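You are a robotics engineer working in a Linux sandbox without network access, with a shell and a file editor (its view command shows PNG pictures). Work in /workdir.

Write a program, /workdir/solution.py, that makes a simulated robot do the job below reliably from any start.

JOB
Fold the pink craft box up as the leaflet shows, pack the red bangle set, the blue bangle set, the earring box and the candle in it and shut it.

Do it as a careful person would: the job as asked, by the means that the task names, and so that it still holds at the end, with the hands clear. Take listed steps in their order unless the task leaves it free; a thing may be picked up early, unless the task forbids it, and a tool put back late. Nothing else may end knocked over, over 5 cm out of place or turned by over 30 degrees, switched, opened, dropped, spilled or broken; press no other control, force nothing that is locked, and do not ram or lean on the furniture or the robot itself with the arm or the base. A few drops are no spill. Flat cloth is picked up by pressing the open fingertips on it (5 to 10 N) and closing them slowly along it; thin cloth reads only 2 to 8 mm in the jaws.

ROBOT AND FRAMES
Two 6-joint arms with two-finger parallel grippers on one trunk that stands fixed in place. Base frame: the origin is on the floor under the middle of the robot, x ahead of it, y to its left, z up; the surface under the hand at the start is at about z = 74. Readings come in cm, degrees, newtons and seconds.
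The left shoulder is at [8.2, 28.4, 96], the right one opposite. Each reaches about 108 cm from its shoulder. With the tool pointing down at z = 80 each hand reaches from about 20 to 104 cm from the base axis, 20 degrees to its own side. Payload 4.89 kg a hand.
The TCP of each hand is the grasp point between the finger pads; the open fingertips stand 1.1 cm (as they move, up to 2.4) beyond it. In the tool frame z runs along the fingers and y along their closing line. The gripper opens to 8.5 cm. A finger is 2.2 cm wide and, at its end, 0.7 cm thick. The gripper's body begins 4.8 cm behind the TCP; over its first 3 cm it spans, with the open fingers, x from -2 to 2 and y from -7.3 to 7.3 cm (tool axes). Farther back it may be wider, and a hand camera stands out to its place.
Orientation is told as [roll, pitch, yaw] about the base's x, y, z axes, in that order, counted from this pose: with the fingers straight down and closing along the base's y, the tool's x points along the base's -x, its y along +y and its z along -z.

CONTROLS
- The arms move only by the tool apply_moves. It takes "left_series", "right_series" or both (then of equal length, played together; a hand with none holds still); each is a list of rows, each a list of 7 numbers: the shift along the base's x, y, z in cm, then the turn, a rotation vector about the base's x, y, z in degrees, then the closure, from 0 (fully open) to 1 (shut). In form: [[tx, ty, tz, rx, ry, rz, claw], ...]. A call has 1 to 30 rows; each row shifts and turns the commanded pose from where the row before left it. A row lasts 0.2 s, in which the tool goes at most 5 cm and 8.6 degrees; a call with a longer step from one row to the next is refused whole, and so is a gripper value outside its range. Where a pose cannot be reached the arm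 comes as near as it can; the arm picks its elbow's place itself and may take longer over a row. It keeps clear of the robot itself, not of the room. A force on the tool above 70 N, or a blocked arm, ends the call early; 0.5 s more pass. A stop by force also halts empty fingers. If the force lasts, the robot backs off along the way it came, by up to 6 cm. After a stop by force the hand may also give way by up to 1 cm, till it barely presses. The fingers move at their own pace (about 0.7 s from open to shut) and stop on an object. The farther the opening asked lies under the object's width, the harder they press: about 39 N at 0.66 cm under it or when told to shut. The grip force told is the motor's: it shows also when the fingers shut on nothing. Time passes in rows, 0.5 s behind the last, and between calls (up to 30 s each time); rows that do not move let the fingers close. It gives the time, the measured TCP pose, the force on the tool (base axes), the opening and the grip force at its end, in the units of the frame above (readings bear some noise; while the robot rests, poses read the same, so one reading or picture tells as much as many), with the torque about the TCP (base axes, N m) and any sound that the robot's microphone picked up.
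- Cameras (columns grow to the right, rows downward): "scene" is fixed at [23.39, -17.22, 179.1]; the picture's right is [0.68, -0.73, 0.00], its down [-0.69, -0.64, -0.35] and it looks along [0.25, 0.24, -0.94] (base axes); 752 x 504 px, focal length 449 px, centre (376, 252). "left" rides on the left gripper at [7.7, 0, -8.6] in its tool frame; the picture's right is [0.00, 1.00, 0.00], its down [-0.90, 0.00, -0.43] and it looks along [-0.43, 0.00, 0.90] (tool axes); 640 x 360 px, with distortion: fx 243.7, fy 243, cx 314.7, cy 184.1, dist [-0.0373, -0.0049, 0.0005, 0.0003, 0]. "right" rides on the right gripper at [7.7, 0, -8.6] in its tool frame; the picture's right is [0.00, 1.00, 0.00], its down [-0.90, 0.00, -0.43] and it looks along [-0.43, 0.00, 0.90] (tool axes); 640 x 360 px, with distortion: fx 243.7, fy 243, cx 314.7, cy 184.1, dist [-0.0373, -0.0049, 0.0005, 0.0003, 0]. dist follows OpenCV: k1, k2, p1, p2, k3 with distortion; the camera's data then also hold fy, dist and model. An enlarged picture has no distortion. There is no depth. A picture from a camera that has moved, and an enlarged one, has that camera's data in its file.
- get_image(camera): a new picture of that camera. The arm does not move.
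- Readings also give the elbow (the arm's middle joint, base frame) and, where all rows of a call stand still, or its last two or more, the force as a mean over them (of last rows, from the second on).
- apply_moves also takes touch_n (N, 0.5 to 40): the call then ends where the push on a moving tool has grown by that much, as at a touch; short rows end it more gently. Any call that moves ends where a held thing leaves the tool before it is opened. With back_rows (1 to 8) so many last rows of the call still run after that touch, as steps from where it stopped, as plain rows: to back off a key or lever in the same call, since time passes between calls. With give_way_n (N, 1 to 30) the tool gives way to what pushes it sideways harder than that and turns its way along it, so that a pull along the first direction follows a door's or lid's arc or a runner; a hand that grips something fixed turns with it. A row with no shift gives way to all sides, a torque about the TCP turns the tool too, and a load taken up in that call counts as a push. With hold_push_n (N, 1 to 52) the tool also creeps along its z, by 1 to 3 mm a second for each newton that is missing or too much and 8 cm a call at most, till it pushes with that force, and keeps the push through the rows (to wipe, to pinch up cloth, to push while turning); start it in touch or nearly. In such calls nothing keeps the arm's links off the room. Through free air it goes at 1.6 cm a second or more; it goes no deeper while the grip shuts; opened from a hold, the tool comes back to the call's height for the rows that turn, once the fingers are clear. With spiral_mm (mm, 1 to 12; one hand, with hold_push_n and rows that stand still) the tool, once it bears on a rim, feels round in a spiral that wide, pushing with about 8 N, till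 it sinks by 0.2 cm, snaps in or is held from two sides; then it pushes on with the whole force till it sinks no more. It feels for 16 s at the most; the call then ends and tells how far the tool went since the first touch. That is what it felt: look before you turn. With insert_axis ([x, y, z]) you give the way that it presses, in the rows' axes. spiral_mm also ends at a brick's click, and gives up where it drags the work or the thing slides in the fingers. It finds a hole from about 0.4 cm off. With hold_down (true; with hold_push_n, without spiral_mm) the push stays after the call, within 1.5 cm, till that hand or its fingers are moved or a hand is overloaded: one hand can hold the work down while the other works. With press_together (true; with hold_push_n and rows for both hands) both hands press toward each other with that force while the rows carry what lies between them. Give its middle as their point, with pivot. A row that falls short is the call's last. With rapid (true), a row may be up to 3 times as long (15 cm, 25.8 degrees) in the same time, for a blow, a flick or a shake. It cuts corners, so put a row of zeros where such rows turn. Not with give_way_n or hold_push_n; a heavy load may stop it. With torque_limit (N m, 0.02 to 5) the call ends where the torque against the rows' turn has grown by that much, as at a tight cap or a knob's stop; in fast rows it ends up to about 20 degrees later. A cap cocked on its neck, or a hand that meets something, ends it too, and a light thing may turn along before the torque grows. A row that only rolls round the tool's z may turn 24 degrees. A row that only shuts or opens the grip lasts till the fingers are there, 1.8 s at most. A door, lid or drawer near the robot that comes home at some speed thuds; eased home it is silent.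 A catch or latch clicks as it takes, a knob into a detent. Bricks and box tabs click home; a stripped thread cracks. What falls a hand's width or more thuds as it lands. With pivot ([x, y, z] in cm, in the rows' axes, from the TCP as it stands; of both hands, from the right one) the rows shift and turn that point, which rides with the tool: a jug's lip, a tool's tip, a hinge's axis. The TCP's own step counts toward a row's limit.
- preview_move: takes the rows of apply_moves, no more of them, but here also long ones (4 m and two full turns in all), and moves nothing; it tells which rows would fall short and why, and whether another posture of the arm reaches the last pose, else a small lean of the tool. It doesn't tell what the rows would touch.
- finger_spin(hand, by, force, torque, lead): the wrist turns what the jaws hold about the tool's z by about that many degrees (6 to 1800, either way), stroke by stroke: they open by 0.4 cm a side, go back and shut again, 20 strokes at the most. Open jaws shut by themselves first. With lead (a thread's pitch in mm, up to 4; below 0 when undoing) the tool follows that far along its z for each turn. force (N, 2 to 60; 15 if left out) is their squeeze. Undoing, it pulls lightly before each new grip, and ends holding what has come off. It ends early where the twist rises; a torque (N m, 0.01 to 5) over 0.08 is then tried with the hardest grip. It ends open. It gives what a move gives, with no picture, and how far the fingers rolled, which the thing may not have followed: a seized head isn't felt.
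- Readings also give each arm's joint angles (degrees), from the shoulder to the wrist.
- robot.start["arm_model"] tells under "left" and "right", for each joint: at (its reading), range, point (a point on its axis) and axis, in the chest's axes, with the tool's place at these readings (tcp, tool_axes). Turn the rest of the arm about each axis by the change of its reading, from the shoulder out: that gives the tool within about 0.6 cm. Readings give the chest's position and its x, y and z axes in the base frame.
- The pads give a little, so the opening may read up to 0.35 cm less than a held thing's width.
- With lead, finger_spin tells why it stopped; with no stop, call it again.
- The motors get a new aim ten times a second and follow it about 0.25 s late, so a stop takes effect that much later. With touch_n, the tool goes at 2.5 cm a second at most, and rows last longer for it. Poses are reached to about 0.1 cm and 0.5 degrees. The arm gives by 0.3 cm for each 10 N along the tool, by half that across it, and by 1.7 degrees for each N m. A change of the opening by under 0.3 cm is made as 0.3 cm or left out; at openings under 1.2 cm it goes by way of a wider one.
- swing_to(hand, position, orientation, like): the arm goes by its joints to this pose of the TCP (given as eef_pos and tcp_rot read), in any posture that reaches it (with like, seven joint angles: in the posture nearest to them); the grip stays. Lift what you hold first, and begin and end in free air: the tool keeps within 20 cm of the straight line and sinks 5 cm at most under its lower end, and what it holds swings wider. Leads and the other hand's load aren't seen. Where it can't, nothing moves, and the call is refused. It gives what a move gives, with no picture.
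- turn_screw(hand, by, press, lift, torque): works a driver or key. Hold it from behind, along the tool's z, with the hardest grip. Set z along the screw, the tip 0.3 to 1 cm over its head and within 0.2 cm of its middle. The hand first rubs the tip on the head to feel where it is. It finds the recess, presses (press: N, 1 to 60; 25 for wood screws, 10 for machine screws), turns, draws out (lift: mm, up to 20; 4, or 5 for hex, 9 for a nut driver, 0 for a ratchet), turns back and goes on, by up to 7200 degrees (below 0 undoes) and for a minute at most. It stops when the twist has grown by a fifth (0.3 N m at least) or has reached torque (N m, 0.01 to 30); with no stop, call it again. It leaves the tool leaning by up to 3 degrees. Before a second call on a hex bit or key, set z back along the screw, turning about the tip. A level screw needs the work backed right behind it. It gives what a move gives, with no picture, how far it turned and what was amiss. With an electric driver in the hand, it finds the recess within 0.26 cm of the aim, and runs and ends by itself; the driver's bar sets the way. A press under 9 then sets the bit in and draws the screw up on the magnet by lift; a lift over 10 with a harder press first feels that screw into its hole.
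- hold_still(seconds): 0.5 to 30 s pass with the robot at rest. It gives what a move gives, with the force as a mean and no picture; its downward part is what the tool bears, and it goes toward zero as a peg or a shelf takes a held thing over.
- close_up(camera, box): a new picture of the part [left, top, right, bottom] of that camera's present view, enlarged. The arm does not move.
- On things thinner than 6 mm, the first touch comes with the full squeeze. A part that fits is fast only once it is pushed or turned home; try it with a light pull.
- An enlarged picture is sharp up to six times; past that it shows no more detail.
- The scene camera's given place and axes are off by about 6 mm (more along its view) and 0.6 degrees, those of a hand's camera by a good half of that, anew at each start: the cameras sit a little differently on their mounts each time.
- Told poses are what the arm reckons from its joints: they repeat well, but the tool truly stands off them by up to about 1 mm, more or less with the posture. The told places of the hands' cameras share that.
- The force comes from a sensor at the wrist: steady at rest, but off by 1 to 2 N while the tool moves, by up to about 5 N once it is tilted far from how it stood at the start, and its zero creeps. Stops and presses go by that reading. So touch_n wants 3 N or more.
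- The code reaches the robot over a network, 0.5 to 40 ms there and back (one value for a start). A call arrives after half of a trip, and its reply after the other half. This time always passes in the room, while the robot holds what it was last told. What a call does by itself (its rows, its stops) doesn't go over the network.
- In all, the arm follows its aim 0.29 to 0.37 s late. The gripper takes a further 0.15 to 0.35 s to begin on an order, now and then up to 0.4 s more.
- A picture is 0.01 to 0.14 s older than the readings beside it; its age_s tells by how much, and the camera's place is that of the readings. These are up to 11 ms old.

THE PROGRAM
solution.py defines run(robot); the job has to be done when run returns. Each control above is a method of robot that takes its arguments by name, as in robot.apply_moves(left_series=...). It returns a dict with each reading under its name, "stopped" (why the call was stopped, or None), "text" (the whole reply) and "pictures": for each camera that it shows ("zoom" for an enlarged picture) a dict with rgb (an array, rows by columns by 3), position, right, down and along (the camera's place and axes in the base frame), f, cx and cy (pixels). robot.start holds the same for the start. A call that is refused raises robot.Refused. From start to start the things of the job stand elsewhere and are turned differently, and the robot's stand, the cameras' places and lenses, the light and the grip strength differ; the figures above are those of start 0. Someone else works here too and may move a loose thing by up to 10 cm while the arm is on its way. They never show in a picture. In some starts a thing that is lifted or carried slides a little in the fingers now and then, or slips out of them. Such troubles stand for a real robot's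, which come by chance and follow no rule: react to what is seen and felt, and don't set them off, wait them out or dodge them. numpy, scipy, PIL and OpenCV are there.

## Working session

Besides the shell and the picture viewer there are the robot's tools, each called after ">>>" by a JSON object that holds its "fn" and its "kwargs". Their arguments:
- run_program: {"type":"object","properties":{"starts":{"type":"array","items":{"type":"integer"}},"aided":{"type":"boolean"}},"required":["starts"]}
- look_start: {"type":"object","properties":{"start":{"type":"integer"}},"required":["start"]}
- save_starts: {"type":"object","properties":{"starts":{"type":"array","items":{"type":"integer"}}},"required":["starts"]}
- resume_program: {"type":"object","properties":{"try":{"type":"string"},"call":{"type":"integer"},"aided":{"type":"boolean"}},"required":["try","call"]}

Start 0 reads:
clock: 0.0
left_eef_pos: [70.48, 38.95, 105.13]
left_tcp_rot: [0.0, 0.0, 0.0]
left_force: [0.0, 0.0, 0.0]
left_ft_torque: [0.0, 0.0, 0.0]
left_gripper_width: 8.52
left_finger_force: 0.1
left_joint angles: [-9.3, 20.0, 0.0, 79.7, 99.7, 90.0, -9.3]
left_elbow: [20.41, 43.59, 135.89]
right_eef_pos: [53.54, -16.62, 104.53]
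right_tcp_rot: [0.0, 0.0, 0.0]
right_force: [0.0, 0.0, 0.0]
right_ft_torque: [0.0, 0.0, 0.0]
right_gripper_width: 8.52
right_finger_force: 0.1
right_joint angles: [13.7, 5.7, 0.0, 98.5, 104.1, 90.0, 13.7]
right_elbow: [9.92, -40.3, 138.3]
chest position: [0.0, -0.02, 96.0]
chest axes: [[1.0, 0.0, 0.0], [0.0, 1.0, 0.0], [0.0, 0.0, 1.0]]
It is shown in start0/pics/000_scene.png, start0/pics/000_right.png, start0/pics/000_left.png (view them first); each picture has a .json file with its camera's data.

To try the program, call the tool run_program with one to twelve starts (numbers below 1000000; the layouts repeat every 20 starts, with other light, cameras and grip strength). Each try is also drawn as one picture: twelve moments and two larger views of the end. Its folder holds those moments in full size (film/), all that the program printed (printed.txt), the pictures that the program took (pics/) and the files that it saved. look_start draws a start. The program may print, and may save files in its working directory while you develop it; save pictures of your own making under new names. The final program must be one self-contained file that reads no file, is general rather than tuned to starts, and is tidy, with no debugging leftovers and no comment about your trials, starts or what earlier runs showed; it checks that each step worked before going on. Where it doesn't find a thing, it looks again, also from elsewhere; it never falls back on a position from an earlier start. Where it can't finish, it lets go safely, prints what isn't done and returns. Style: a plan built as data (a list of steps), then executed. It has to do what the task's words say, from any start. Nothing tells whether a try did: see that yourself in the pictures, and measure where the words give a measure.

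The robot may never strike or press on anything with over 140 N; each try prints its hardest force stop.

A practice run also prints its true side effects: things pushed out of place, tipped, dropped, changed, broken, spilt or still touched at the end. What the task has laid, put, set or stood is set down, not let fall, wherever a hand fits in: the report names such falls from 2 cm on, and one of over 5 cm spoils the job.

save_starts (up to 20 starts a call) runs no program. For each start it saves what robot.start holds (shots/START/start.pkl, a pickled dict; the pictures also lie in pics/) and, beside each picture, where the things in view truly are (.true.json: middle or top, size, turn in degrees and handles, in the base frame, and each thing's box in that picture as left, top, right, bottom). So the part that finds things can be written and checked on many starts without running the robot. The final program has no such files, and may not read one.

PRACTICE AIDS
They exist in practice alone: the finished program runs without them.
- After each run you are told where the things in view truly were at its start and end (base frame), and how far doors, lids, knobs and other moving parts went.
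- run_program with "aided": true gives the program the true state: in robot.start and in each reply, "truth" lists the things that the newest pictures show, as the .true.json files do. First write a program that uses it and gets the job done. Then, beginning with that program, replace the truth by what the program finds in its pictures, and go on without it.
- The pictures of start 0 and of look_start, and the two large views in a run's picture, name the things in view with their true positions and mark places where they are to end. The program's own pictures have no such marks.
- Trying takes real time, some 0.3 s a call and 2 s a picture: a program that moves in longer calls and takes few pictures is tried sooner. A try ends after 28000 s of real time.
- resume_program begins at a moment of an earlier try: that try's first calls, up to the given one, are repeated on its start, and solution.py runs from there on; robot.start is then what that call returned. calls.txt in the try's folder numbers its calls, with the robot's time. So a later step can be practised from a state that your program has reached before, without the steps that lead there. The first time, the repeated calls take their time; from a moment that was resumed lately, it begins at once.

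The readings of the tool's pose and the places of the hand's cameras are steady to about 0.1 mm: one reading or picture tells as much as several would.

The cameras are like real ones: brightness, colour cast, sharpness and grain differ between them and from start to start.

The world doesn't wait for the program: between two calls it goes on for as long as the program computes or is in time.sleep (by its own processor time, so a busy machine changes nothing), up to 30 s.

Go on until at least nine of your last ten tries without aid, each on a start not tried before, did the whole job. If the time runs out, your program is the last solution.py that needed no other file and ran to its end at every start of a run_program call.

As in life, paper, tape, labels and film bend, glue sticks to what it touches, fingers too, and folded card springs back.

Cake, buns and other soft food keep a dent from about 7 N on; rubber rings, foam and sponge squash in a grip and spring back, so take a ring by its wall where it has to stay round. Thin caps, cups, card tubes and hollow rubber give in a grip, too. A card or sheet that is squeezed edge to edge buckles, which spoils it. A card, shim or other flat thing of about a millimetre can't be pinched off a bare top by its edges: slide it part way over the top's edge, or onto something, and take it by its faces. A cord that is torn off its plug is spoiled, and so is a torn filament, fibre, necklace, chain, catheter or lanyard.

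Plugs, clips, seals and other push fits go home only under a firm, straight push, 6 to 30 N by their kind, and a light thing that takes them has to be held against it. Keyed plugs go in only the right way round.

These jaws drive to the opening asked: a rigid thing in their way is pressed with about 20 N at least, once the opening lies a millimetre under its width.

```bash
cd /workdir; ls -laR . | head -50; cat start0/pics/*.json; nproc; free -g; python3 -V; python3 -c "import cv2,scipy,numpy;print(cv2.__version__,scipy.__version__,numpy.__version__)"
```

```text
.:
total 16
drwxr-xr-x  4 agent agent 4096 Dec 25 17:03 .
drwxr-xr-x 22 root  root  4096 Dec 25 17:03 ..
drwxr-xr-x  2 agent agent 4096 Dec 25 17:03 pics
drwxr-xr-x  3 agent agent 4096 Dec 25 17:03 start0

./pics:
total 8
drwxr-xr-x 2 agent agent 4096 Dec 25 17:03 .
drwxr-xr-x 4 agent agent 4096 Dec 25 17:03 ..

./start0:
total 12
drwxr-xr-x 3 agent agent 4096 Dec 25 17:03 .
drwxr-xr-x 4 agent agent 4096 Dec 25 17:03 ..
drwxr-xr-x 2 agent agent 4096 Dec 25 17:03 pics

./start0/pics:
total 1188
drwxr-xr-x 2 agent agent   4096 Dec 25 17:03 .
drwxr-xr-x 3 agent agent   4096 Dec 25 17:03 ..
-rw-r--r-- 1 agent agent    271 Jan  1  1970 000_left.json
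-rw-r--r-- 1 agent agent 304107 Jan  1  1970 000_left.png
-rw-r--r-- 1 agent agent    274 Jan  1  1970 000_right.json
-rw-r--r-- 1 agent agent 326047 Jan  1  1970 000_right.png
-rw-r--r-- 1 agent agent    195 Jan  1  1970 000_scene.json
-rw-r--r-- 1 agent agent 557595 Jan  1  1970 000_scene.png
{"position": [62.8, 38.9, 113.64], "right": [0.0017, 1.0, 0.0006], "down": [0.9035, -0.0018, 0.4287], "along": [0.4287, -0.0003, -0.9035], "f": 243.7, "cx": 314.7, "cy": 184.1, "fy": 243.0, "dist": [-0.0373, -0.0049, 0.0005, 0.0003, 0], "model": "radial", "age_s": 0.097}{"position": [45.8, -16.67, 113.06], "right": [0.0021, 1.0, -0.0002], "down": [0.9036, -0.0018, 0.4283], "along": [0.4283, -0.0011, -0.9036], "f": 243.7, "cx": 314.7, "cy": 184.1, "fy": 243.0, "dist": [-0.0373, -0.0049, 0.0005, 0.0003, 0], "model": "radial", "age_s": 0.105}{"position": [23.39, -17.22, 179.1], "right": [0.6815, -0.7319, 0.0], "down": [-0.6862, -0.6389, -0.3477], "along": [0.2545, 0.237, -0.9376], "f": 448.6, "cx": 376.0, "cy": 252.0, "age_s": 0.103}2
               total        used        free      shared  buff/cache   available
Mem:               3           0           3           0           0           3
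Swap:              0           0           0
Python 3.13.15
4.12.0 1.16.1 2.3.5
```

View /workdir/start0/pics/000_scene.png

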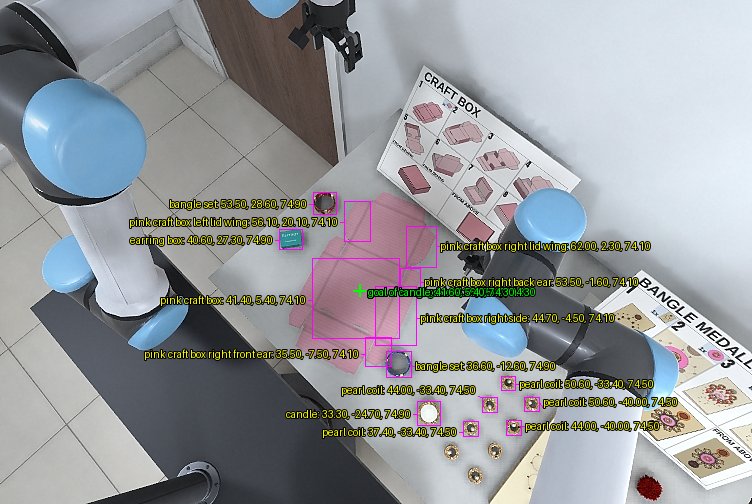

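View /workdir/start0/pics/000_right.png

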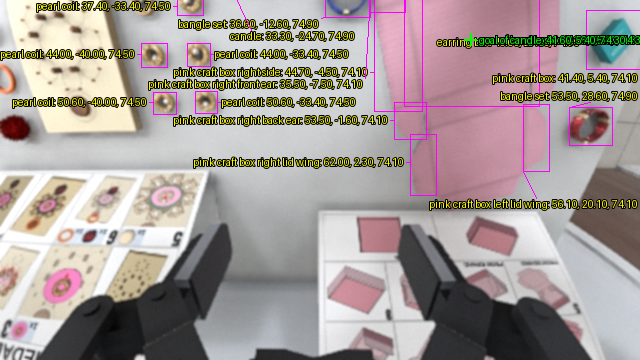

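View /workdir/start0/pics/000_left.png

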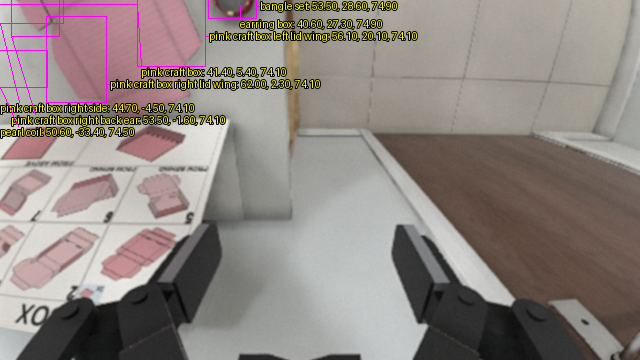

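>>> {"fn": "save_starts", "kwargs": {"starts": [0,1,2,3,4,5,6,7,8,9,10,11,12,13,14,15,16,17,18,19]}}

```text
shots/0: start.pkl, pics/000_scene.true.json, pics/000_right.true.json, pics/000_left.true.json
shots/1: start.pkl, pics/000_scene.true.json, pics/000_right.true.json, pics/000_left.true.json
shots/2: start.pkl, pics/000_scene.true.json, pics/000_right.true.json, pics/000_left.true.json
shots/3: start.pkl, pics/000_scene.true.json, pics/000_right.true.json, pics/000_left.true.json
shots/4: start.pkl, pics/000_scene.true.json, pics/000_right.true.json, pics/000_left.true.json
shots/5: start.pkl, pics/000_scene.true.json, pics/000_right.true.json, pics/000_left.true.json
shots/6: start.pkl, pics/000_scene.true.json, pics/000_right.true.json, pics/000_left.true.json
shots/7: start.pkl, pics/000_scene.true.json, pics/000_right.true.json, pics/000_left.true.json
shots/8: start.pkl, pics/000_scene.true.json, pics/000_right.true.json, pics/000_left.true.json
shots/9: start.pkl, pics/000_scene.true.json, pics/000_right.true.json, pics/000_left.true.json
shots/10: start.pkl, pics/000_scene.true.json, pics/000_right.true.json, pics/000_left.true.json
shots/11: start.pkl, pics/000_scene.true.json, pics/000_right.true.json, pics/000_left.true.json
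shots/12: start.pkl, pics/000_scene.true.json, pics/000_right.true.json, pics/000_left.true.json
shots/13: start.pkl, pics/000_scene.true.json, pics/000_right.true.json, pics/000_left.true.json
shots/14: start.pkl, pics/000_scene.true.json, pics/000_right.true.json, pics/000_left.true.json
shots/15: start.pkl, pics/000_scene.true.json, pics/000_right.true.json, pics/000_left.true.json
shots/16: start.pkl, pics/000_scene.true.json, pics/000_right.true.json, pics/000_left.true.json
shots/17: start.pkl, pics/000_scene.true.json, pics/000_right.true.json, pics/000_left.true.json
shots/18: start.pkl, pics/000_scene.true.json, pics/000_right.true.json, pics/000_left.true.json
shots/19: start.pkl, pics/000_scene.true.json, pics/000_right.true.json, pics/000_left.true.json
```

```bash
cd /workdir; cat > solution.py <<'E'
from PIL import Image
def run(robot):
    print({k:v for k,v in robot.start.items() if k not in ('pictures',)})
    for i,b in enumerate([[370,60,600,260],[400,70,500,150],[450,110,550,200],[380,130,480,220],[430,170,530,250],[270,180,460,390]]):
        r=robot.close_up(camera='scene',box=b)
        print(r['text'])
        Image.fromarray(r['pictures']['zoom']['rgb']).save(f'z{i}.png')
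E
```

```text
(no output)
```

>>> {"fn": "run_program", "kwargs": {"starts": [0], "aided": true}}

```text
start 0: the program ran to its end; ended at 1 s after 6 calls; force stops 0; side effects: none; picture: runs/002_start0/film.png
truly, at the start (base frame, cm): pink craft box middle [41.4, 5.4, 74.1], turned -72.0 degrees; bangle set middle [53.5, 28.6, 74.9], turned 114.0 degrees; pink craft box inside top [41.6, 5.4, 74.3], turned -72.0 degrees; bangle set middle [36.6, -12.6, 74.9], turned -1.0 degrees; earring box middle [40.6, 27.3, 74.9], turned -37.0 degrees; candle middle [33.3, -24.7, 74.9], turned 20.0 degrees; pink craft box right side middle [44.7, -4.5, 74.1], turned to 0.0 degrees (shut 90.0, open 0.0); pink craft box right back ear middle [53.5, -1.6, 74.1], turned to 0.0 degrees (shut 90.0, open 0.0); pearl coil middle [50.6, -33.4, 74.5], turned 170.0 degrees; pearl coil middle [44.0, -33.4, 74.5], turned 40.0 degrees; pink craft box right front ear middle [35.5, -7.5, 74.1], turned to -0.0 degrees (shut 90.0, open 0.0); pink craft box right lid wing middle [62.0, 2.3, 74.1], turned to 0.0 degrees (shut 90.0, open 0.0); pearl coil middle [37.4, -33.4, 74.5], turned 110.0 degrees; pearl coil middle [50.6, -40.0, 74.5], turned -80.0 degrees; pink craft box left lid wing middle [56.1, 20.1, 74.1], turned to 0.0 degrees (shut 90.0, open 0.0); pearl coil middle [44.0, -40.0, 74.5], turned -150.0 degrees
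truly, at the end (base frame, cm): pink craft box middle [41.4, 5.4, 74.1], turned -72.0 degrees; bangle set middle [53.5, 28.6, 74.9], turned 114.0 degrees; pink craft box inside top [41.6, 5.4, 74.3], turned -72.0 degrees; bangle set middle [36.6, -12.6, 74.9], turned -1.0 degrees; earring box middle [40.6, 27.3, 74.9], turned -37.0 degrees; candle middle [33.3, -24.7, 74.9], turned 20.0 degrees; pink craft box right side middle [44.7, -4.5, 74.1], turned to 0.0 degrees (shut 90.0, open 0.0); pink craft box right back ear middle [53.5, -1.6, 74.1], turned to 0.0 degrees (shut 90.0, open 0.0); pearl coil middle [50.6, -33.4, 74.5], turned 170.0 degrees; pearl coil middle [44.0, -33.4, 74.5], turned 40.0 degrees; pink craft box right front ear middle [35.5, -7.5, 74.1], turned to -0.0 degrees (shut 90.0, open 0.0); pink craft box right lid wing middle [62.0, 2.3, 74.1], turned to 0.0 degrees (shut 90.0, open 0.0); pearl coil middle [37.4, -33.4, 74.5], turned 110.0 degrees; pearl coil middle [50.6, -40.0, 74.5], turned -80.0 degrees; pink craft box left lid wing middle [56.1, 20.1, 74.1], turned to 0.0 degrees (shut 90.0, open 0.0); pearl coil middle [44.0, -40.0, 74.5], turned -150.0 degrees
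truly, parts that move: pink craft box right side turns from 90 (shut) to 0 (open) degrees: 0 at the start, 0 to 0 on the way, 0 at the end; pink craft box right back ear turns from 90 (shut) to 0 (open) degrees: 0 at the start, 0 to 0 on the way, 0 at the end; pink craft box right front ear turns from 90 (shut) to 0 (open) degrees: -0 at the start, -0 to -0 on the way, -0 at the end; pink craft box right lid wing turns from 90 (shut) to 0 (open) degrees: 0 at the start, 0 to 0 on the way, 0 at the end; pink craft box left lid wing turns from 90 (shut) to 0 (open) degrees: 0 at the start, 0 to 0 on the way, 0 at the end
 {'name': 'pink craft box right lid wing', 'centre': [62.0, 2.3, 74.1], 'handles': [[63.4, 1.4, 74.1]], 'moves': 'turns', 'axis': [-0.95, -0.31, 0.0], 'pivot': [61.2, 3.8, 74.1], 'now': 0.0, 'shut_open': [90.0, 0.0]}, {'name': 'pearl coil', 'centre': [37.4, -33.4, 74.5], 'size': [3.0, 2.9, 1.0], 'yaw': 110.0, 'tilt': 0, 'foot_top_z': [74.0, 75.0]}, {'name': 'pearl coil', 'centre': [50.6, -40.0, 74.5], 'size': [3.0, 2.9, 1.0], 'yaw': -80.0, 'tilt': 0, 'foot_top_z': [74.0, 75.0]}, {'name': 'pink craft box left lid wing', 'centre': [56.1, 20.1, 74.1], 'handles': [[56.7, 21.6, 74.1]], 'moves': 'turns', 'axis': [0.95, 0.31, 0.0], 'pivot': [56.4, 18.4, 74.1], 'now': 0.0, 'shut_open': [90.0, 0.0]}, {'name': 'pearl coil', 'centre': [44.0, -40.0, 74.5], 'size': [3.0, 2.9, 1.0], 'yaw': -150.0, 'tilt': 0, 'foot_top_z': [74.0, 75.0]}], 'arm_model': {'left': {'at': [-9.27, 19.97, 0.0, 79.73, 99.7, 90.02, -9.27], 'range': [[-170.0, 170.0], [-95.0, 112.0], [0.0, 0.0], [2.0, 164.0], [-66.0, 273.0], [-170.0, 170.0], [-175.0, 175.0]], 'point': [[6.0, 42.0, 0.0], [8.22, 28.38, 0.0], [8.22, 28.38, 0.0], [20.44, 43.65, 39.95], [58.57, 49.87, 33.34], [60.62, 37.34, 33.34], [70.49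, 38.95, 23.34]], 'axis': [[0.0, 0.0, -1.0], [-0.1611, 0.9869, 0.0], [0.0, 0.0, 0.0], [-0.1611, 0.9869, 0.0], [0.1611, -0.9869, 0.0], [0.9869, 0.1611, 0.0], [0.0, -0.0004, 1.0]], 'slides': [False, False, False, False, False, False, False], 'tcp': [70.49, 38.96, 9.14], 'tool_axes': [[-1.0, 0.0, 0.0], [0.0, 1.0, 0.0004], [0.0, 0.0004, -1.0]]}, 'right': {'at': [13.71, 5.67, 0.0, 98.46, 104.11, 90.02, 13.72], 'range': [[-170.0, 170.0], [-95.0, 112.0], [0.0, 0.0], [2.0, 164.0], [-66.0, 273.0], [-170.0, 170.0], [-175.0, 175.0]], 'point': [[6.0, -42.0, 0.0], [2.73, -28.59, 0.0], [2.73, -28.59, 0.0], [9.91, -40.33, 42.29], [46.84, -31.31, 32.72], [43.83, -18.98, 32.72], [53.54, -16.61, 22.72]], 'axis': [[0.0, 0.0, 1.0], [-0.2371, 0.9715, 0.0], [0.0, 0.0, 0.0], [-0.2371, 0.9715, 0.0], [0.2371, -0.9715, 0.0], [-0.9715, -0.2371, 0.0003], [-0.0002, -0.0005, -1.0]], 'slides': [False, False, False, False, False, False, False], 'tcp': [53.54, -16.62, 8.52], 'tool_axes': [[-1.0, 0.0002, 0.0002], [0.0002, 1.0, -0.0005], [-0.0002, -0.0005, -1.0]]}}}
2.52 times; it has an f, cx and cy of its own
6.30 times; it has an f, cx and cy of its own
5.60 times; it has an f, cx and cy of its own
5.60 times; it has an f, cx and cy of its own
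6.30 times; it has an f, cx and cy of its own
2.40 times; it has an f, cx and cy of its own
```

```bash
cd /workdir; ls -R runs | head -50; cat runs/002_start0/printed.txt | head -c 7000; ls shots/0/*; cat shots/0/pics/000_scene.true.json
```

```text
runs:
002_start0

runs/002_start0:
calls.txt
film
film.png
pics
printed.txt
solution.py
z0.png
z1.png
z2.png
z3.png
z4.png
z5.png

runs/002_start0/film:
00_0s.png
01_0s.png
02_0s.png
03_0s.png
04_0s.png
05_0s.png
06_1s.png
07_1s.png
08_1s.png
09_1s.png
10_1s.png
11_1s.png

runs/002_start0/pics:
000_left.json
000_left.png
000_right.json
000_right.png
000_scene.json
000_scene.png
001_zoom.json
001_zoom.png
002_zoom.json
002_zoom.png
003_zoom.json
003_zoom.png
004_zoom.json
004_zoom.png
005_zoom.json
005_zoom.png
006_zoom.json
006_zoom.png
{'stopped': None, 'text': 'clock: 0.0\nleft_eef_pos: [70.48, 38.95, 105.13]\nleft_tcp_rot: [0.0, 0.0, 0.0]\nleft_force: [0.0, 0.0, 0.0]\nleft_ft_torque: [0.0, 0.0, 0.0]\nleft_gripper_width: 8.52\nleft_finger_force: 0.1\nleft_joint angles: [-9.3, 20.0, 0.0, 79.7, 99.7, 90.0, -9.3]\nleft_elbow: [20.41, 43.59, 135.89]\nright_eef_pos: [53.54, -16.62, 104.53]\nright_tcp_rot: [0.0, 0.0, 0.0]\nright_force: [0.0, 0.0, 0.0]\nright_ft_torque: [0.0, 0.0, 0.0]\nright_gripper_width: 8.52\nright_finger_force: 0.1\nright_joint angles: [13.7, 5.7, 0.0, 98.5, 104.1, 90.0, 13.7]\nright_elbow: [9.92, -40.3, 138.3]\nchest position: [0.0, -0.02, 96.0]\nchest axes: [[1.0, 0.0, 0.0], [0.0, 1.0, 0.0], [0.0, 0.0, 1.0]]', 'clock': 0.0, 'left_eef_pos': [70.48, 38.95, 105.13], 'left_tcp_rot': [0.0, 0.0, 0.0], 'left_force': [0.0, 0.0, 0.0], 'left_ft_torque': [0.0, 0.0, 0.0], 'left_gripper_width': 8.52, 'left_finger_force': 0.1, 'left_joint angles': [-9.3, 20.0, 0.0, 79.7, 99.7, 90.0, -9.3], 'left_elbow': [20.41, 43.59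, 135.89], 'right_eef_pos': [53.54, -16.62, 104.53], 'right_tcp_rot': [0.0, 0.0, 0.0], 'right_force': [0.0, 0.0, 0.0], 'right_ft_torque': [0.0, 0.0, 0.0], 'right_gripper_width': 8.52, 'right_finger_force': 0.1, 'right_joint angles': [13.7, 5.7, 0.0, 98.5, 104.1, 90.0, 13.7], 'right_elbow': [9.92, -40.3, 138.3], 'chest position': [0.0, -0.02, 96.0], 'chest axes': [[1.0, 0.0, 0.0], [0.0, 1.0, 0.0], [0.0, 0.0, 1.0]], 'truth': [{'name': 'pink craft box', 'centre': [41.4, 5.4, 74.1], 'size': [16.3, 14.3, 0.3], 'yaw': -72.0, 'tilt': 0, 'foot_top_z': [74.0, 74.3]}, {'name': 'bangle set', 'centre': [53.5, 28.6, 74.9], 'size': [5.6, 5.5, 1.8], 'yaw': 114.0, 'tilt': 0, 'foot_top_z': [74.0, 75.8]}, {'name': 'pink craft box inside', 'top': [41.6, 5.4, 74.3], 'size': [13.6, 10.6], 'yaw': -72.0}, {'name': 'bangle set', 'centre': [36.6, -12.6, 74.9], 'size': [5.6, 5.5, 1.8], 'yaw': -1.0, 'tilt': 0, 'foot_top_z': [74.0, 75.8]}, {'name': 'earring box', 'centre': [40.6, 27.3, 74.9], 'size': [5.2, 4.0, 1.9], 'yaw': -37.0, 'tilt': 0, 'foot_top_z': [74.0, 75.9]}, {'name': 'candle', 'centre': [33.3, -24.7, 74.9], 'size': [4.8, 4.8, 1.8], 'yaw': 20.0, 'tilt': 0, 'foot_top_z': [74.0, 75.8]}, {'name': 'pink craft box right side', 'centre': [44.7, -4.5, 74.1], 'moves': 'turns', 'axis': [-0.95, -0.31, 0.0], 'pivot': [43.9, -2.4, 74.1], 'now': 0.0, 'shut_open': [90.0, 0.0]}, {'name': 'pink craft box right back ear', 'centre': [53.5, -1.6, 74.1], 'handles': [[55.2, -0.6, 74.1]], 'moves': 'turns', 'axis': [0.31, -0.95, 0.0], 'pivot': [51.2, -2.4, 74.1], 'now': 0.0, 'shut_open': [90.0, 0.0]}, {'name': 'pearl coil', 'centre': [50.6, -33.4, 74.5], 'size': [3.0, 2.9, 1.0], 'yaw': 170.0, 'tilt': 0, 'foot_top_z': [74.0, 75.0]}, {'name': 'pearl coil', 'centre': [44.0, -33.4, 74.5], 'size': [3.0, 2.9, 1.0],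 'yaw': 40.0, 'tilt': 0, 'foot_top_z': [74.0, 75.0]}, {'name': 'pink craft box right front ear', 'centre': [35.5, -7.5, 74.1], 'handles': [[33.2, -7.8, 74.1]], 'moves': 'turns', 'axis': [-0.31, 0.95, 0.0], 'pivot': [38.2, -6.7, 74.1], 'now': -0.0, 'shut_open': [90.0, 0.0]}, {'name': 'pink craft box right lid wing', 'centre': [62.0, 2.3, 74.1], 'handles': [[63.4, 1.4, 74.1]], 'moves': 'turns', 'axis': [-0.95, -0.31, 0.0], 'pivot': [61.2, 3.8, 74.1], 'now': 0.0, 'shut_open': [90.0, 0.0]}, {'name': 'pearl coil', 'centre': [37.4, -33.4, 74.5], 'size': [3.0, 2.9, 1.0], 'yaw': 110.0, 'tilt': 0, 'foot_top_z': [74.0, 75.0]}, {'name': 'pearl coil', 'centre': [50.6, -40.0, 74.5], 'size': [3.0, 2.9, 1.0], 'yaw': -80.0, 'tilt': 0, 'foot_top_z': [74.0, 75.0]}, {'name': 'pink craft box left lid wing', 'centre': [56.1, 20.1, 74.1], 'handles': [[56.7, 21.6, 74.1]], 'moves': 'turns', 'axis': [0.95, 0.31, 0.0], 'pivot': [56.4, 18.4, 74.1], 'now': 0.0, 'shut_open': [90.0, 0.0]}, {'name': 'pearl coil', 'centre': [44.0, -40.0, 74.5], 'size': [3.0, 2.9, 1.0], 'yaw': -150.0, 'tilt': 0, 'foot_top_z': [74.0, 75.0]}], 'arm_model': {'left': {'at': [-9.27, 19.97, 0.0, 79.73, 99.7, 90.02, -9.27], 'range': [[-170.0, 170.0], [-95.0, 112.0], [0.0, 0.0], [2.0, 164.0], [-66.0, 273.0], [-170.0, 170.0], [-175.0, 175.0]], 'point': [[6.0, 42.0, 0.0], [8.22, 28.38, 0.0], [8.22, 28.38, 0.0], [20.44, 43.65, 39.95], [58.57, 49.87, 33.34], [60.62, 37.34, 33.34], [70.49, 38.95, 23.34]], 'axis': [[0.0, 0.0, -1.0], [-0.1611, 0.9869, 0.0], [0.0, 0.0, 0.0], [-0.1611, 0.9869, 0.0], [0.1611, -0.9869, 0.0], [0.9869, 0.1611, 0.0], [0.0, -0.0004, 1.0]], 'slides': [False, False, False, False, False, False, False], 'tcp': [70.49, 38.96, 9.14], 'tool_axes': [[-1.0, 0.0, 0.0], [0.0, 1.0, 0.0004], [0.0, 0.0004, -1.0]]}, 'right':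 {'at': [13.71, 5.67, 0.0, 98.46, 104.11, 90.02, 13.72], 'range': [[-170.0, 170.0], [-95.0, 112.0], [0.0, 0.0], [2.0, 164.0], [-66.0, 273.0], [-170.0, 170.0], [-175.0, 175.0]], 'point': [[6.0, -42.0, 0.0], [2.73, -28.59, 0.0], [2.73, -28.59, 0.0], [9.91, -40.33, 42.29], [46.84, -31.31, 32.72], [43.83, -18.98, 32.72], [53.54, -16.61, 22.72]], 'axis': [[0.0, 0.0, 1.0], [-0.2371, 0.9715, 0.0], [0.0, 0.0, 0.0], [-0.2371, 0.9715, 0.0], [0.2371, -0.9715, 0.0], [-0.9715, -0.2371, 0.0003], [-0.0002, -0.0005, -1.0]], 'slides': [False, False, False, False, False, False, False], 'tcp': [53.54, -16.62, 8.52], 'tool_axes': [[-1.0, 0.0002, 0.0002], [0.0002, 1.0, -0.0005], [-0.0002, -0.0005, -1.0]]}}}
2.52 times; it has an f, cx and cy of its own
6.30 times; it has an f, cx and cy of its own
5.60 times; it has an f, cx and cy of its own
5.60 times; it has an f, cx and cy of its own
6.30 times; it has an f, cx and cy of its own
2.40 times; it has an f, cx and cy of its own
shots/0/start.pkl

shots/0/pics:
000_left.json
000_left.png
000_left.true.json
000_right.json
000_right.png
000_right.true.json
000_scene.json
000_scene.png
000_scene.true.json
{"time_s": 0.0, "things": [{"name": "pink craft box", "centre": [41.4, 5.4, 74.1], "size": [16.3, 14.3, 0.3], "yaw": -72.0, "tilt": 0, "foot_top_z": [74.0, 74.3], "box": [312, 258, 399, 338]}, {"name": "bangle set", "centre": [53.5, 28.6, 74.9], "size": [5.6, 5.5, 1.8], "yaw": 114.0, "tilt": 0, "foot_top_z": [74.0, 75.8], "box": [313, 192, 336, 214]}, {"name": "pink craft box inside", "top": [41.6, 5.4, 74.3], "size": [13.6, 10.6], "yaw": -72.0}, {"name": "bangle set", "centre": [36.6, -12.6, 74.9], "size": [5.6, 5.5, 1.8], "yaw": -1.0, "tilt": 0, "foot_top_z": [74.0, 75.8], "box": [386, 351, 411, 377]}, {"name": "earring box", "centre": [40.6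, 27.3, 74.9], "size": [5.2, 4.0, 1.9], "yaw": -37.0, "tilt": 0, "foot_top_z": [74.0, 75.9], "box": [279, 229, 302, 249]}, {"name": "candle", "centre": [33.3, -24.7, 74.9], "size": [4.8, 4.8, 1.8], "yaw": 20.0, "tilt": 0, "foot_top_z": [74.0, 75.8], "box": [417, 401, 440, 425]}, {"name": "pink craft box right side", "centre": [44.7, -4.5, 74.1], "moves": "turns", "axis": [-0.95, -0.31, 0.0], "pivot": [43.9, -2.4, 74.1], "now": 0.0, "shut_open": [90.0, 0.0], "box": [375, 286, 416, 345]}, {"name": "pink craft box right back ear", "centre": [53.5, -1.6, 74.1], "handles": [[55.2, -0.6, 74.1]], "moves": "turns", "axis": [0.31, -0.95, 0.0], "pivot": [51.2, -2.4, 74.1], "now": 0.0, "shut_open": [90.0, 0.0], "box": [400, 268, 420, 293]}, {"name": "pearl coil", "centre": [50.6, -33.4, 74.5], "size": [3.0, 2.9, 1.0], "yaw": 170.0, "tilt": 0, "foot_top_z": [74.0, 75.0], "box": [501, 376, 515, 390]}, {"name": "pearl coil", "centre": [44.0, -33.4, 74.5], "size": [3.0, 2.9, 1.0], "yaw": 40.0, "tilt": 0, "foot_top_z": [74.0, 75.0], "box": [482, 397, 497, 412]}, {"name": "pink craft box right front ear", "centre": [35.5, -7.5, 74.1], "handles": [[33.2, -7.8, 74.1]], "moves": "turns", "axis": [-0.31, 0.95, 0.0], "pivot": [38.2, -6.7, 74.1], "now": -0.0, "shut_open": [90.0, 0.0], "box": [365, 337, 391, 366]}, {"name": "pink craft box right lid wing", "centre": [62.0, 2.3, 74.1], "handles": [[63.4, 1.4, 74.1]], "moves": "turns", "axis": [-0.95, -0.31, 0.0], "pivot": [61.2, 3.8, 74.1], "now": 0.0, "shut_open": [90.0, 0.0], "box": [406, 226, 436, 267]}, {"name": "pearl coil", "centre": [37.4, -33.4, 74.5], "size": [3.0, 2.9, 1.0], "yaw": 110.0, "tilt": 0, "foot_top_z": [74.0, 75.0], "box": [463, 421, 478, 436]}, {"name": "pearl coil", "centre": [50.6, -40.0, 74.5], "size": [3.0, 2.9, 1.0], "yaw":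 -80.0, "tilt": 0, "foot_top_z": [74.0, 75.0], "box": [524, 397, 539, 411]}, {"name": "pink craft box left lid wing", "centre": [56.1, 20.1, 74.1], "handles": [[56.7, 21.6, 74.1]], "moves": "turns", "axis": [0.95, 0.31, 0.0], "pivot": [56.4, 18.4, 74.1], "now": 0.0, "shut_open": [90.0, 0.0], "box": [344, 201, 370, 241]}, {"name": "pearl coil", "centre": [44.0, -40.0, 74.5], "size": [3.0, 2.9, 1.0], "yaw": -150.0, "tilt": 0, "foot_top_z": [74.0, 75.0], "box": [506, 420, 521, 435]}]}
```

View /workdir/runs/002_start0/film.png

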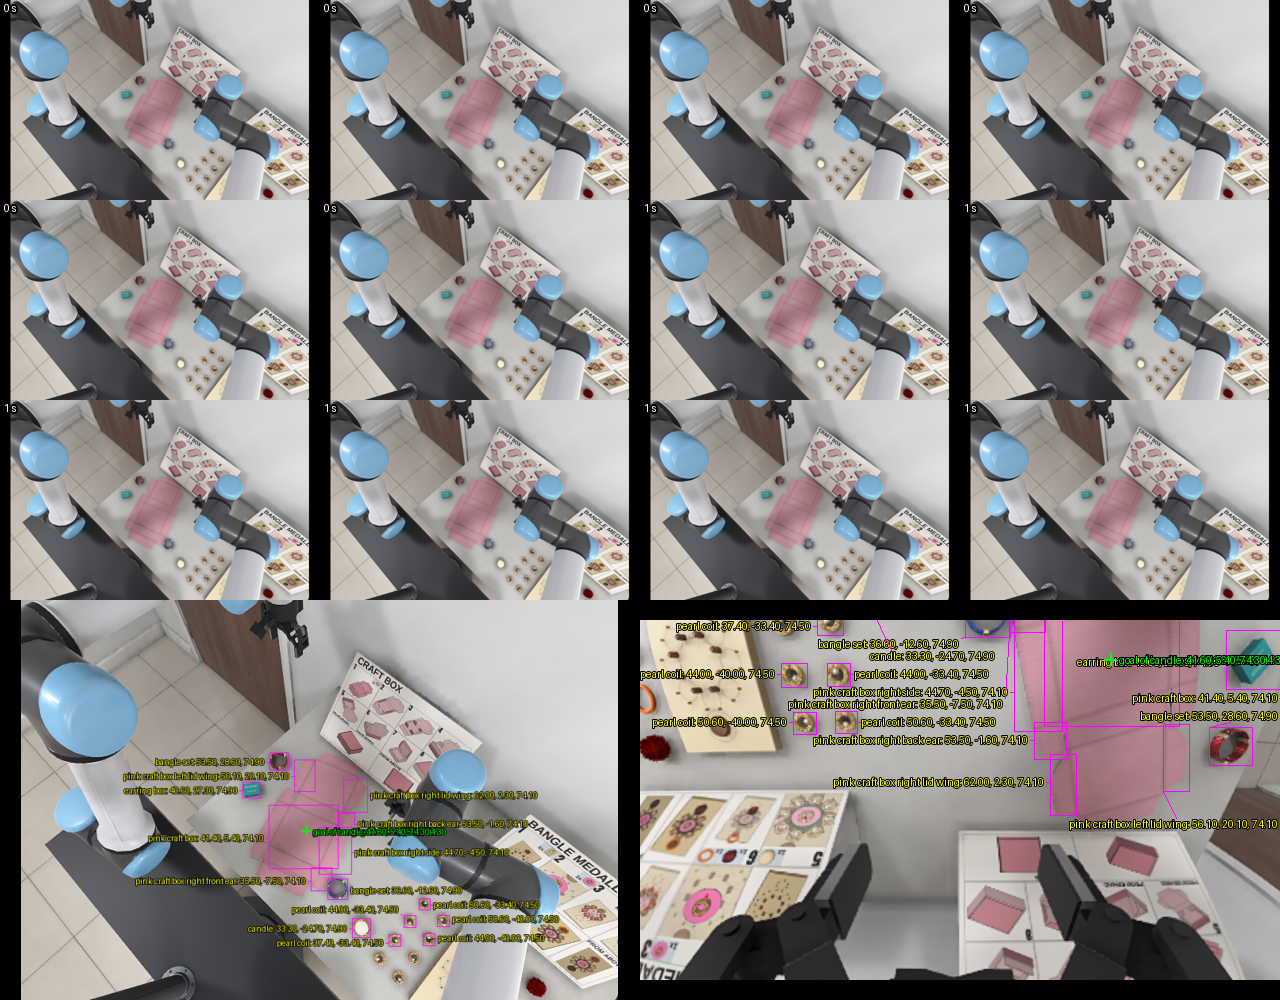

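View /workdir/runs/002_start0/z0.png

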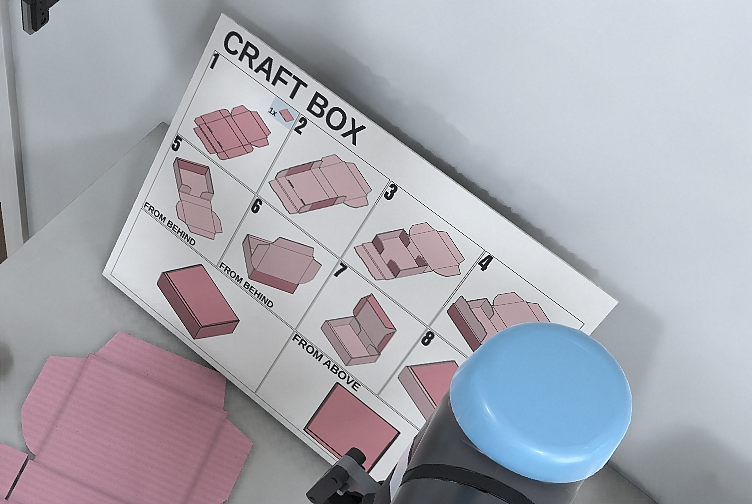

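View /workdir/runs/002_start0/z5.png

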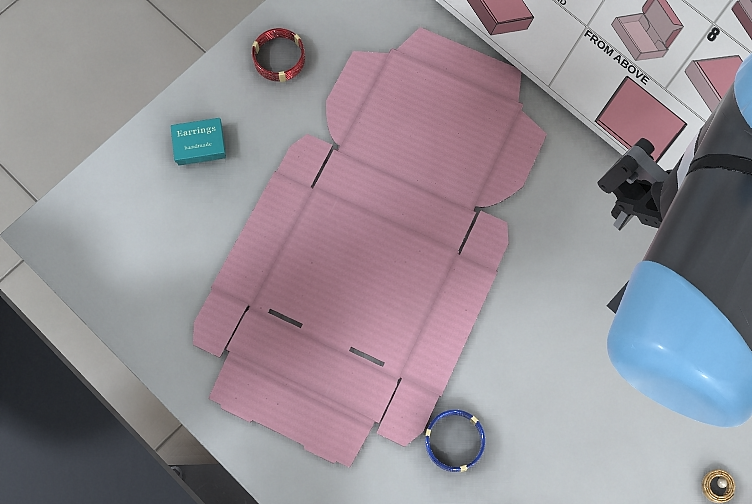

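```bash
cd /workdir; cat > solution.py <<'E'
from PIL import Image
import numpy as np
def run(robot):
    r=robot.apply_moves(right_series=[[-2,-4,1,0,0,0,0]]*9)
    print(r['text']); print(r.keys(), r['pictures'].keys())
    r=robot.get_image(camera='scene')
    print(r['text']); print(r.keys())
    for i,b in enumerate([[370,60,600,260],[400,75,490,145],[460,115,570,200],[380,110,470,185],[440,150,550,230],[370,150,500,250]]):
        r=robot.close_up(camera='scene',box=b)
        print(r['text'])
        print({k:v for k,v in r['pictures']['zoom'].items() if k!='rgb'})
        Image.fromarray(r['pictures']['zoom']['rgb']).save(f'z{i}.png')
E
```

```text
(no output)
```

>>> {"fn": "run_program", "kwargs": {"starts": [0], "aided": true}}

```text
start 0: the program ran to its end; ended at 4 s after 8 calls; force stops 0; side effects: none; picture: runs/003_start0/film.png
truly, at the start (base frame, cm): pink craft box middle [41.4, 5.4, 74.1], turned -72.0 degrees; bangle set middle [53.5, 28.6, 74.9], turned 114.0 degrees; pink craft box inside top [41.6, 5.4, 74.3], turned -72.0 degrees; bangle set middle [36.6, -12.6, 74.9], turned -1.0 degrees; earring box middle [40.6, 27.3, 74.9], turned -37.0 degrees; candle middle [33.3, -24.7, 74.9], turned 20.0 degrees; pink craft box right side middle [44.7, -4.5, 74.1], turned to 0.0 degrees (shut 90.0, open 0.0); pink craft box right back ear middle [53.5, -1.6, 74.1], turned to 0.0 degrees (shut 90.0, open 0.0); pearl coil middle [50.6, -33.4, 74.5], turned 170.0 degrees; pearl coil middle [44.0, -33.4, 74.5], turned 40.0 degrees; pink craft box right front ear middle [35.5, -7.5, 74.1], turned to -0.0 degrees (shut 90.0, open 0.0); pink craft box right lid wing middle [62.0, 2.3, 74.1], turned to 0.0 degrees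 (shut 90.0, open 0.0); pearl coil middle [37.4, -33.4, 74.5], turned 110.0 degrees; pearl coil middle [50.6, -40.0, 74.5], turned -80.0 degrees; pink craft box left lid wing middle [56.1, 20.1, 74.1], turned to 0.0 degrees (shut 90.0, open 0.0); pearl coil middle [44.0, -40.0, 74.5], turned -150.0 degrees
truly, at the end (base frame, cm): pink craft box middle [41.4, 5.4, 74.1], turned -72.0 degrees; bangle set middle [53.5, 28.6, 74.9], turned 114.0 degrees; pink craft box inside top [41.6, 5.4, 74.3], turned -72.0 degrees; bangle set middle [36.6, -12.6, 74.9], turned -1.0 degrees; earring box middle [40.6, 27.3, 74.9], turned -37.0 degrees; candle middle [33.3, -24.7, 74.9], turned 20.0 degrees; pink craft box left lid wing middle [56.1, 20.1, 74.1], turned to 0.0 degrees (shut 90.0, open 0.0); gluing board middle [41.8, -53.0, 75.5], turned -90.0 degrees; pink craft box lid flap middle [66.8, 13.8, 74.1], turned to 0.0 degrees (shut 90.0, open 0.0); pearl coil middle [37.4, -40.0, 74.5], turned 5.0 degrees; pearl coil middle [30.8, -40.0, 74.5], turned 80.0 degrees; pearl coil middle [44.0, -40.0, 74.5], turned -150.0 degrees; craft box leaflet middle [79.9, 5.0, 87.3], turned -90.0 degrees; pink centre piece middle [29.8, -67.5, 74.5], turned -90.0 degrees; hanging ring middle [45.8, -67.5, 74.4], turned -90.0 degrees; pink craft box lid middle [58.8, 11.1, 74.1], turned to 0.0 degrees (shut 90.0, open 0.0)
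truly, parts that move: pink craft box right side turns from 90 (shut) to 0 (open) degrees: 0 at the start, 0 to 0 on the way, 0 at the end; pink craft box right back ear turns from 90 (shut) to 0 (open) degrees: 0 at the start, 0 to 0 on the way, 0 at the end; pink craft box right front ear turns from 90 (shut) to 0 (open) degrees: -0 at the start, -0 to -0 on the way, -0 at the end; pink craft box right lid wing turns from 90 (shut) to 0 (open) degrees: 0 at the start, 0 to 0 on the way, 0 at the end; pink craft box left lid wing turns from 90 (shut) to 0 (open) degrees: 0 at the start, 0 to 0 on the way, 0 at the end; pink craft box lid flap turns from 90 (shut) to 0 (open) degrees: 0 at the start, 0 to 0 on the way, 0 at the end; pink craft box lid turns from 90 (shut) to 0 (open) degrees: 0 at the start, 0 to 0 on the way, 0 at the end
2
right_finger_force: 0.0
right_joint angles: [-45.1, -29.0, 0.0, 112.4, 83.3, 89.8, -45.1]
right_elbow: [-8.1, -26.9, 133.2]
right joints allow a turn about the tool's z of: [220.0, -130.0]
chest position: [0.0, -0.02, 96.0]
chest axes: [[1.0, -0.0001, 0.0], [0.0001, 1.0, 0.0], [0.0, 0.0, 1.0]]
dict_keys(['stopped', 'text', 'clock', 'left_eef_pos', 'left_tcp_rot', 'left_force', 'left_ft_torque', 'left_gripper_width', 'left_finger_force', 'left_joint angles', 'left_elbow', 'right_eef_pos', 'right_tcp_rot', 'right_force', 'right_ft_torque', 'right_gripper_width', 'right_finger_force', 'right_joint angles', 'right_elbow', "right joints allow a turn about the tool's z of", 'chest position', 'chest axes', 'truth', 'pictures']) dict_keys([])
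taken
dict_keys(['stopped', 'text', 'taken', 'truth', 'pictures'])
2.52 times; it has an f, cx and cy of its own
{'position': array([ 23.39, -17.22, 179.1 ]), 'right': array([ 0.6815, -0.7319,  0.    ]), 'down': array([-0.6862, -0.6389, -0.3477]), 'along': array([ 0.2545,  0.237 , -0.9376]), 'f': 1130.6, 'cx': 101.3, 'cy': 483.8, 'age_s': 0.09}
7.20 times; it has an f, cx and cy of its own
{'position': array([ 23.39, -17.22, 179.1 ]), 'right': array([ 0.6815, -0.7319,  0.    ]), 'down': array([-0.6862, -0.6389, -0.3477]), 'along': array([ 0.2545,  0.237 , -0.9376]), 'f': 3230.2, 'cx': -120.8, 'cy': 1274.4, 'age_s': 0.099}
5.93 times; it has an f, cx and cy of its own
{'position': array([ 23.39, -17.22, 179.1 ]), 'right': array([ 0.6815, -0.7319,  0.    ]), 'down': array([-0.6862, -0.6389, -0.3477]), 'along': array([ 0.2545,  0.237 , -0.9376]), 'f': 2660.1, 'cx': -448.2, 'cy': 812.3, 'age_s': 0.082}
6.72 times; it has an f, cx and cy of its own
{'position': array([ 23.39, -17.22, 179.1 ]), 'right': array([ 0.6815, -0.7319,  0.    ]), 'down': array([-0.6862, -0.6389, -0.3477]), 'along': array([ 0.2545,  0.237 , -0.9376]), 'f': 3014.8, 'cx': 46.7, 'cy': 954.2, 'age_s': 0.09}
6.30 times; it has an f, cx and cy of its own
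{'position': array([ 23.39, -17.22, 179.1 ]), 'right': array([ 0.6815, -0.7319,  0.    ]), 'down': array([-0.6862, -0.6389, -0.3477]), 'along': array([ 0.2545,  0.237 , -0.9376]), 'f': 2826.4, 'cx': -373.7, 'cy': 642.6, 'age_s': 0.086}
5.04 times; it has an f, cx and cy of its own
{'position': array([ 23.39, -17.22, 179.1 ]), 'right': array([ 0.6815, -0.7319,  0.    ]), 'down': array([-0.6862, -0.6389, -0.3477]), 'along': array([ 0.2545,  0.237 , -0.9376]), 'f': 2261.1, 'cx': 78.6, 'cy': 514.1, 'age_s': 0.105}
```

```bash
cd /workdir; cat > rect.py <<'E'
import cv2,json,numpy as np,glob
# rectify leaflet
d='runs/003_start0/'
im=cv2.imread(d+'z0.png')
ims=[cv2.imread(d+f'z{i}.png') for i in range(6)]
top=np.hstack([ims[1],ims[2]]);bot=np.hstack([ims[3],ims[4]])
cv2.imwrite('pics/leaf.png',np.vstack([top,bot]))
E
python3 rect.py
```

```text
(no output)
```

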